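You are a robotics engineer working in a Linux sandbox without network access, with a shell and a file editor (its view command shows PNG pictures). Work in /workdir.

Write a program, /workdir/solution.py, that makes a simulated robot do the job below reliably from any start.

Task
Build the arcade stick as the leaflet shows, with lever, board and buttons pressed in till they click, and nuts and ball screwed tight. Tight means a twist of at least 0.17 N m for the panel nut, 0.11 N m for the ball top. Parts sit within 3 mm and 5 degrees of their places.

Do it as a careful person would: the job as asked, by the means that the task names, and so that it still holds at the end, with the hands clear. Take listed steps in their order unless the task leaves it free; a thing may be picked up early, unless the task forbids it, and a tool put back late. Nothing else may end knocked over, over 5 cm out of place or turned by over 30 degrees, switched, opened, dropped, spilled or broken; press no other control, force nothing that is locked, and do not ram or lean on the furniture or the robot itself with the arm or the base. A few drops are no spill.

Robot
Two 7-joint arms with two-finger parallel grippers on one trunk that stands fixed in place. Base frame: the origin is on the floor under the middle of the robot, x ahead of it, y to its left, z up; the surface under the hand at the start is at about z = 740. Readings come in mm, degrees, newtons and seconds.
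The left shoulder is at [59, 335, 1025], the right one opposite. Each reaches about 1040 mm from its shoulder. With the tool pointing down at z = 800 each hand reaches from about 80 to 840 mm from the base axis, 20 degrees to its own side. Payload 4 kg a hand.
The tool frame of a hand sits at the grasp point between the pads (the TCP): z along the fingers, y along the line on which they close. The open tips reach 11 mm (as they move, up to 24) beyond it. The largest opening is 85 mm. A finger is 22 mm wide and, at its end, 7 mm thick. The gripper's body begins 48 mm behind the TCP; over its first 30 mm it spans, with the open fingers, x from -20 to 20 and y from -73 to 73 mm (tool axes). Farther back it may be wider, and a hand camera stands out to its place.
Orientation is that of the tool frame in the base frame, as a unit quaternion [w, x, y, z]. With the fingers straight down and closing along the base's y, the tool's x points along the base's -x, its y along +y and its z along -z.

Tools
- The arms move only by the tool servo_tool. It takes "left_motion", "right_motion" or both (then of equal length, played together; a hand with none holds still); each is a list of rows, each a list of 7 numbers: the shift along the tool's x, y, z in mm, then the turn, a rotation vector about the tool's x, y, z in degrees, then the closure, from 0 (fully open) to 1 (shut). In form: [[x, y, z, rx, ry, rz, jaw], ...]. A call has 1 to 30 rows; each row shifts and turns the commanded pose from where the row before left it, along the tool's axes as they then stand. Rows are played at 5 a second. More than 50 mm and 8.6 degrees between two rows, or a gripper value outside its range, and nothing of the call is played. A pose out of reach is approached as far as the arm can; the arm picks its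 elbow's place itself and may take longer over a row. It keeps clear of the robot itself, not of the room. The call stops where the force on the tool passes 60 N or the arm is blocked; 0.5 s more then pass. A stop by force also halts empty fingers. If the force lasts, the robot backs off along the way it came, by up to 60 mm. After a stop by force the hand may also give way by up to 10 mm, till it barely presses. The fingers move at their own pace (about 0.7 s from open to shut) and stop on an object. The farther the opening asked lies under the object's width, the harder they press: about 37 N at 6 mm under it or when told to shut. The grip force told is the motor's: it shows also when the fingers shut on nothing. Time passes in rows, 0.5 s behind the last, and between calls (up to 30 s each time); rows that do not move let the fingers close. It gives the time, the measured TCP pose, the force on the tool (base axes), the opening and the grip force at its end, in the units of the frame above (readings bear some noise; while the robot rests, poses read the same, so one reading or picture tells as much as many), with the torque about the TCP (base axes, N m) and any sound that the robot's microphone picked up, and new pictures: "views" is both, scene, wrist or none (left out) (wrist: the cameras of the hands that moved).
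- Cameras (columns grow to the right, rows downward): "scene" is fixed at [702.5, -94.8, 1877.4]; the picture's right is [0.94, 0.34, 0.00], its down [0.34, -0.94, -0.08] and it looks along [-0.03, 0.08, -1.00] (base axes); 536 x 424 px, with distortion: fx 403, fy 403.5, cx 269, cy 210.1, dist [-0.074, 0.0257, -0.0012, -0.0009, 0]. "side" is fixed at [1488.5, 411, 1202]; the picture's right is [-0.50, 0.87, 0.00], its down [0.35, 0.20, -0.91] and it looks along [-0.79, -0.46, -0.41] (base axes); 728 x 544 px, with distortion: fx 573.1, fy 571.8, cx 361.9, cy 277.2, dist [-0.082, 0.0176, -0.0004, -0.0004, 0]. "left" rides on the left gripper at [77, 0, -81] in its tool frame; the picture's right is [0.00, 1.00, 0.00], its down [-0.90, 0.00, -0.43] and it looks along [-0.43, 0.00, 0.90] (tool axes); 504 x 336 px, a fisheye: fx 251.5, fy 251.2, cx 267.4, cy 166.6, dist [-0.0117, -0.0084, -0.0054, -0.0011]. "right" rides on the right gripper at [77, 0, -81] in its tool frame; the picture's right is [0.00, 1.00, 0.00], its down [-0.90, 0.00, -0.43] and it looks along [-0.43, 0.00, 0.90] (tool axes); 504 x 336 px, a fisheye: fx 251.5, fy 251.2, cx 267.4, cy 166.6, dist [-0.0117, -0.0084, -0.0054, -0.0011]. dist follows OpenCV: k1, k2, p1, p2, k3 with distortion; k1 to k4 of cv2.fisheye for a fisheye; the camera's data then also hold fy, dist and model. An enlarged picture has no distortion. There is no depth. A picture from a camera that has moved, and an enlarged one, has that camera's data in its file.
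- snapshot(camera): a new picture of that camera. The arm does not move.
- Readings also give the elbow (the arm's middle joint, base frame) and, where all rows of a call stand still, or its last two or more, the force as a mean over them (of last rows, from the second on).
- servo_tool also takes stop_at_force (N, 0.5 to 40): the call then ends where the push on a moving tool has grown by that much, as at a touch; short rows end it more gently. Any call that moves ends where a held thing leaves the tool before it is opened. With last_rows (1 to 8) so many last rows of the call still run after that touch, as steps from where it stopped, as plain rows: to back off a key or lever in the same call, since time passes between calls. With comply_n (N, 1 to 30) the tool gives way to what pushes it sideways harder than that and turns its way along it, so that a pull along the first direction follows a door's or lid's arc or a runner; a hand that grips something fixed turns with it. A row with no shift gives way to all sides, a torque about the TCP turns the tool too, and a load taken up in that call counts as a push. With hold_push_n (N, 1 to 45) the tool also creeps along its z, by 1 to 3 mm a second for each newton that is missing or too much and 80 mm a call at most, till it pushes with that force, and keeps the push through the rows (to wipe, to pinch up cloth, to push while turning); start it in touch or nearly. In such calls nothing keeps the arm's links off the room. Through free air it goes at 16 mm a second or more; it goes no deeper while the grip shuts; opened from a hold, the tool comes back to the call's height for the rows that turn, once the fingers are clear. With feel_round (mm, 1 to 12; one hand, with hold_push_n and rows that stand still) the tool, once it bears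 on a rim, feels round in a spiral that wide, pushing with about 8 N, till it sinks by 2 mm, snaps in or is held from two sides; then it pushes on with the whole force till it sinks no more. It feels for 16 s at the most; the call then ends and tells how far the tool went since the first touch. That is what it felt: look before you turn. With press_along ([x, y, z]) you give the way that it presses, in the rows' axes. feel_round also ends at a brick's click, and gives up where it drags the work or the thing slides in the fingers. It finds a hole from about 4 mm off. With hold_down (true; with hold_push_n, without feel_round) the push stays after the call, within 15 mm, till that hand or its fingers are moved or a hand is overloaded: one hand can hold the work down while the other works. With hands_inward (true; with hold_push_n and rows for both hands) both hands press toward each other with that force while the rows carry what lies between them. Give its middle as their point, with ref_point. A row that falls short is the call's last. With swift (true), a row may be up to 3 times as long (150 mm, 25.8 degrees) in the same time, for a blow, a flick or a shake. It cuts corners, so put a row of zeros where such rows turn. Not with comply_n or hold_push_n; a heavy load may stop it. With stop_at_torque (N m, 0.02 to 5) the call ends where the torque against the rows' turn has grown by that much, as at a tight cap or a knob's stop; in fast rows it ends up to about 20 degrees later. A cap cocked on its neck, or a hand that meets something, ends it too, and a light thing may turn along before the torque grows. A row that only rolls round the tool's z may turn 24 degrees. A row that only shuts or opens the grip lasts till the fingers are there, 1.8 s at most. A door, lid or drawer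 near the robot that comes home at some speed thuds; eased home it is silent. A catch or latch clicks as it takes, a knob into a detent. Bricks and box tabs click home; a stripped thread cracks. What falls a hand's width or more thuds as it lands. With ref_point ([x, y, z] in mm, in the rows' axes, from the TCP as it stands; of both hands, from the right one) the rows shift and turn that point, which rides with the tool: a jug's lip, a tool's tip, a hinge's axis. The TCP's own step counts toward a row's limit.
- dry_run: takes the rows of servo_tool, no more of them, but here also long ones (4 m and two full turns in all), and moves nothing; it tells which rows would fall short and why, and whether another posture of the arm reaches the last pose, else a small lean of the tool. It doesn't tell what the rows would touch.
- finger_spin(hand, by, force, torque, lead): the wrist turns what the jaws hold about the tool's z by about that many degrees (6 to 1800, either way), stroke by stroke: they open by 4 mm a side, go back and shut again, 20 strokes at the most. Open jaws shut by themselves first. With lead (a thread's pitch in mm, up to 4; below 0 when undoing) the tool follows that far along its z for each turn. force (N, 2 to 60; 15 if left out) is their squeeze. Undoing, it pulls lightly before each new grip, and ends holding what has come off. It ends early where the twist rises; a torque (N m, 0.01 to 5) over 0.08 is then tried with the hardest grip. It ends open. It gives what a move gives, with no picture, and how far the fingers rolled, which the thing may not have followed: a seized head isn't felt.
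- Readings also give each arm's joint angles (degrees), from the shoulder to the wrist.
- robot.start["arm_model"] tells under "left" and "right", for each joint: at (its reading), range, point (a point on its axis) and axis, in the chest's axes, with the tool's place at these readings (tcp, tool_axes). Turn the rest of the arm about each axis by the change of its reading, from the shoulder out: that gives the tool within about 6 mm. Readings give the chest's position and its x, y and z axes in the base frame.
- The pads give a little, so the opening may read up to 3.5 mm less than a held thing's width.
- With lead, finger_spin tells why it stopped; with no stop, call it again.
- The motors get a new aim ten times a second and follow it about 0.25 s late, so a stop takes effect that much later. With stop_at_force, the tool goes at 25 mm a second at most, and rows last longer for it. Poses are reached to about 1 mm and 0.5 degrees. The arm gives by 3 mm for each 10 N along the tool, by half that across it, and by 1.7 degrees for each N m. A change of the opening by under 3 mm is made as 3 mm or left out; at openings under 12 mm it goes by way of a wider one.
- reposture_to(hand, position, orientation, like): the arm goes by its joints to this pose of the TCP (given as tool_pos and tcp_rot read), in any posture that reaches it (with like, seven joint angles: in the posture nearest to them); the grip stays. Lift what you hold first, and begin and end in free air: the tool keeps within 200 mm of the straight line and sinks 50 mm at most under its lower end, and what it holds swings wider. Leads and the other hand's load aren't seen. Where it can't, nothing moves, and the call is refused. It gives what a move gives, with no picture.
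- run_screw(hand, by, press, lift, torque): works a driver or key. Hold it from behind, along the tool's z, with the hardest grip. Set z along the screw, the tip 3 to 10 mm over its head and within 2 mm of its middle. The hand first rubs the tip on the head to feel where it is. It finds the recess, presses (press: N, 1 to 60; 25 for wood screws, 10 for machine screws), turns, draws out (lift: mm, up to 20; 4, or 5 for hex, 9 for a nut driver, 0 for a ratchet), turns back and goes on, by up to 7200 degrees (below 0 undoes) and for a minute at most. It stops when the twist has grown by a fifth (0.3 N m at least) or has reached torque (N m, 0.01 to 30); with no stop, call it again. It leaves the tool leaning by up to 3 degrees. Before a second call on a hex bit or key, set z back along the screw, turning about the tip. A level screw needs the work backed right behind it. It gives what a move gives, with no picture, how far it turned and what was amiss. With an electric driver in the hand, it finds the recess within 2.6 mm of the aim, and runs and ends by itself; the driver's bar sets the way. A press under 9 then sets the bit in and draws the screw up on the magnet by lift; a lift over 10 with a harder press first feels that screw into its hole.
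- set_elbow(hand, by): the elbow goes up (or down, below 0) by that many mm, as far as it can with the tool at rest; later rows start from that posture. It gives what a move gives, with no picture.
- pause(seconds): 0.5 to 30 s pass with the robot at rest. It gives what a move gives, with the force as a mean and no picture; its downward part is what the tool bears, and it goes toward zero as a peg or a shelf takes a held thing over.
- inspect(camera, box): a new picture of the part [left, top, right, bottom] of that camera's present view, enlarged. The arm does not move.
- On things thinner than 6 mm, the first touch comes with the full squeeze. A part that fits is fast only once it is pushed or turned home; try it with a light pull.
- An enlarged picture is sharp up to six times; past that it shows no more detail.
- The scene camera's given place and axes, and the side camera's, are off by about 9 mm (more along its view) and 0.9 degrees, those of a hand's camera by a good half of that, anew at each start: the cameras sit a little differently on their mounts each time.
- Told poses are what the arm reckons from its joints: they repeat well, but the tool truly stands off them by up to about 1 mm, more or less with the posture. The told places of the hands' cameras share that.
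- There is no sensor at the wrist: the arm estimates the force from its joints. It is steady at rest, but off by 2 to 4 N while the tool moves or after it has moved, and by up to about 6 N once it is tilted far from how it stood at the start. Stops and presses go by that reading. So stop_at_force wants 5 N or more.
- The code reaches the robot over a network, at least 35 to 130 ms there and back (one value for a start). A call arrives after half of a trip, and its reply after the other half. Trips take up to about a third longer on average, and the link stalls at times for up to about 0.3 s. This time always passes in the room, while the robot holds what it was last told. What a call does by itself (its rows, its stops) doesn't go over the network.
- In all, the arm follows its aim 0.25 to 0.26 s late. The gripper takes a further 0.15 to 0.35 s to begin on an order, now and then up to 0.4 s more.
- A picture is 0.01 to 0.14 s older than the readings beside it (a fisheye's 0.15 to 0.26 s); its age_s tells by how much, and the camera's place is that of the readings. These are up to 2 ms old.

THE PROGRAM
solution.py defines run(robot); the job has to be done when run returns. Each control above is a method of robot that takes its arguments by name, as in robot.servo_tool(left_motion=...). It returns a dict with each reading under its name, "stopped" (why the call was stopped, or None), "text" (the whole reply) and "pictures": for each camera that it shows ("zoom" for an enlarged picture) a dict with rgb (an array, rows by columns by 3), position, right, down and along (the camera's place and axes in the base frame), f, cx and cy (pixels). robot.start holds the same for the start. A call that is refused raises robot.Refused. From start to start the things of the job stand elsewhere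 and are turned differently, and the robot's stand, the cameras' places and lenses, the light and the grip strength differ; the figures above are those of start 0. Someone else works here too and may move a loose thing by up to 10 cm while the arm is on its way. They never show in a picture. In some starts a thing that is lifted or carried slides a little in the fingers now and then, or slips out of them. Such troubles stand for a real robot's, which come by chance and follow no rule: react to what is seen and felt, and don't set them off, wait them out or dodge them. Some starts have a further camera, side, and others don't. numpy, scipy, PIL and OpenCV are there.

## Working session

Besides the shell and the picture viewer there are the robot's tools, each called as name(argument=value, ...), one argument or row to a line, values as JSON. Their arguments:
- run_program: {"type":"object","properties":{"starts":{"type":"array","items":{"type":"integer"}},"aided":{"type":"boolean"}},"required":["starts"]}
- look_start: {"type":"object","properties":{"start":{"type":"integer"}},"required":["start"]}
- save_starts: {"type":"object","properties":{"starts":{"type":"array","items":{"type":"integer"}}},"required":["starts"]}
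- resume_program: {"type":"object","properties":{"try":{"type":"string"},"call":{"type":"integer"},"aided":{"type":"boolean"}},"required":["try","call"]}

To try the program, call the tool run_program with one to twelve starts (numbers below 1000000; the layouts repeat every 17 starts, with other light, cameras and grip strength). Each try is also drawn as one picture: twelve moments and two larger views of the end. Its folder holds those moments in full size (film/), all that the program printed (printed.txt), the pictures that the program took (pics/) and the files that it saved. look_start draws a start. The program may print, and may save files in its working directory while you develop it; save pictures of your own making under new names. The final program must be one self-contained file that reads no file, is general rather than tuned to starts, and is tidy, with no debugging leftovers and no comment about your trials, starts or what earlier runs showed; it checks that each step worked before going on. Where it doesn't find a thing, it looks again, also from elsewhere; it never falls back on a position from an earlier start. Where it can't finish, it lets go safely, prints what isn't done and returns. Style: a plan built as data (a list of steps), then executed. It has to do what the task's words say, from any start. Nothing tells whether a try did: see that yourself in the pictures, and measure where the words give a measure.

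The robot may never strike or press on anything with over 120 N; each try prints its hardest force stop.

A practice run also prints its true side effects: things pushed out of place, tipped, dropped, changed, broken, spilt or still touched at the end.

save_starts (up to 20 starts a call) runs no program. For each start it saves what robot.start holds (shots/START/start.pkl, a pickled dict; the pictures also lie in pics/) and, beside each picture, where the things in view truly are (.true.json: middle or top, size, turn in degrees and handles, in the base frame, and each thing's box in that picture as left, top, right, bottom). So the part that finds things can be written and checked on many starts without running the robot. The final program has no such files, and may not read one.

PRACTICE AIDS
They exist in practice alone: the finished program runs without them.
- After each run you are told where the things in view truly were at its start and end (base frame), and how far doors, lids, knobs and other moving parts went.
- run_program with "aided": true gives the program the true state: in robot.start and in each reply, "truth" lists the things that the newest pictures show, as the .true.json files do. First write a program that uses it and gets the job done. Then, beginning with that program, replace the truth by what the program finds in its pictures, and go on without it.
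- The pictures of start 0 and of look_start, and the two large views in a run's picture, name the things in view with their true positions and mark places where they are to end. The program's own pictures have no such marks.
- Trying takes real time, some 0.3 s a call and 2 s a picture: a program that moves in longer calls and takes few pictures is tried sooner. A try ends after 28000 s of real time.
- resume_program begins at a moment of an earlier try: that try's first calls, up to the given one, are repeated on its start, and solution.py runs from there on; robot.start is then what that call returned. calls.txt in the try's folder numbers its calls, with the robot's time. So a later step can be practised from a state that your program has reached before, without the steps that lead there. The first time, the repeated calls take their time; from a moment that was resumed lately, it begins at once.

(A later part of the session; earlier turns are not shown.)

View /workdir/tmp/m.png

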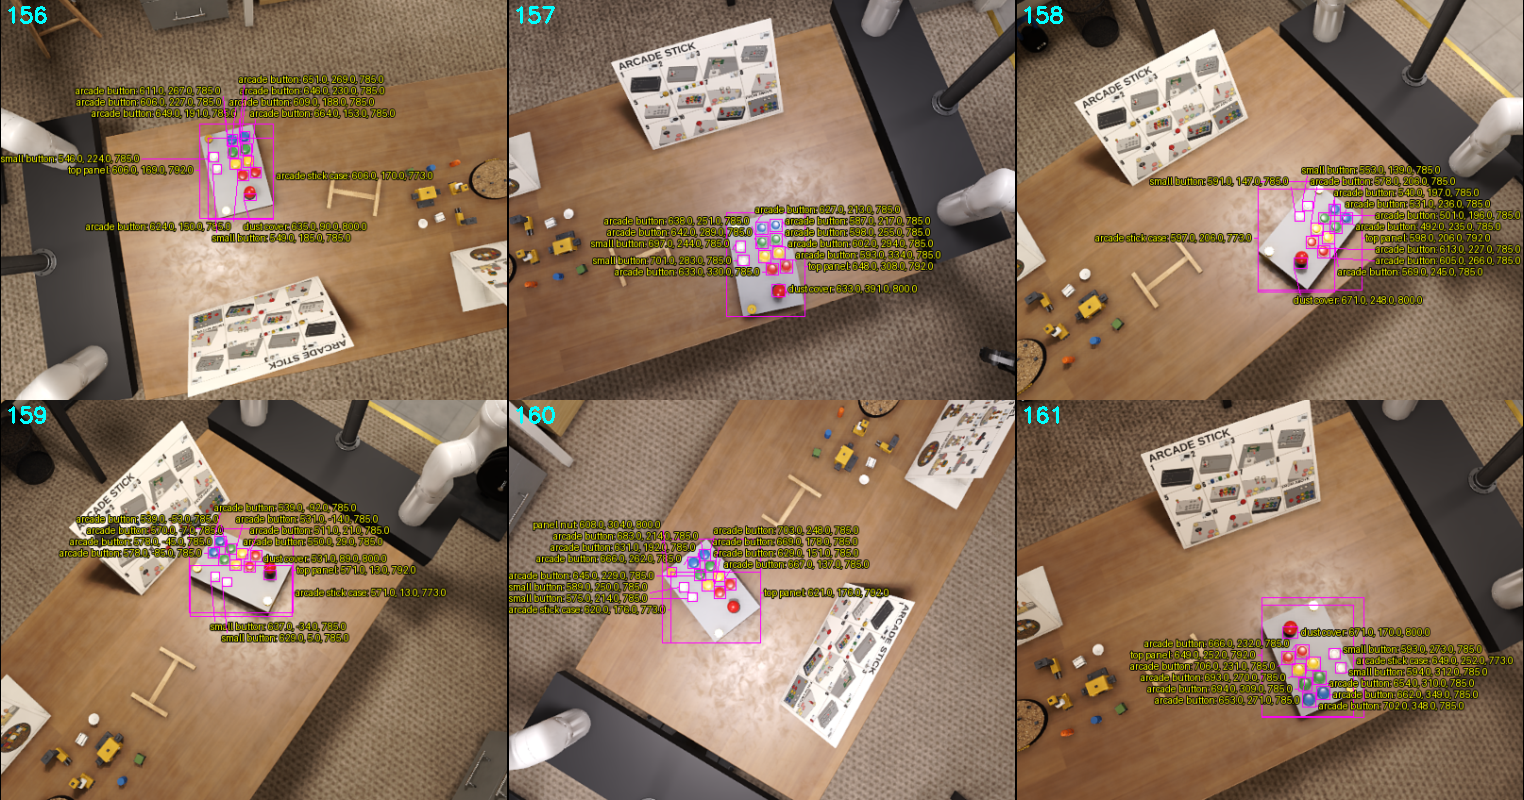

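View /workdir/tmp/m2.png

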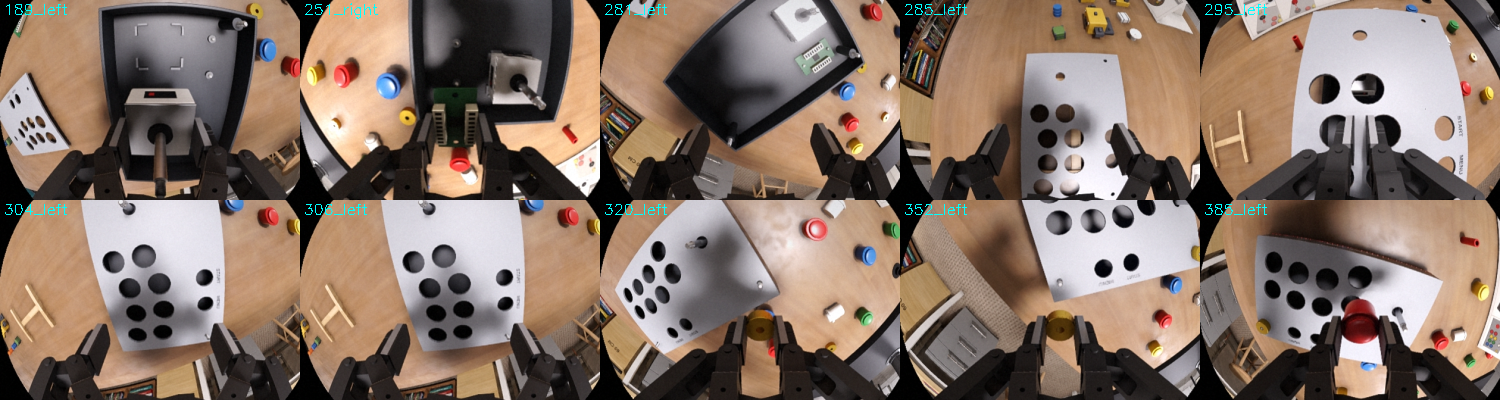

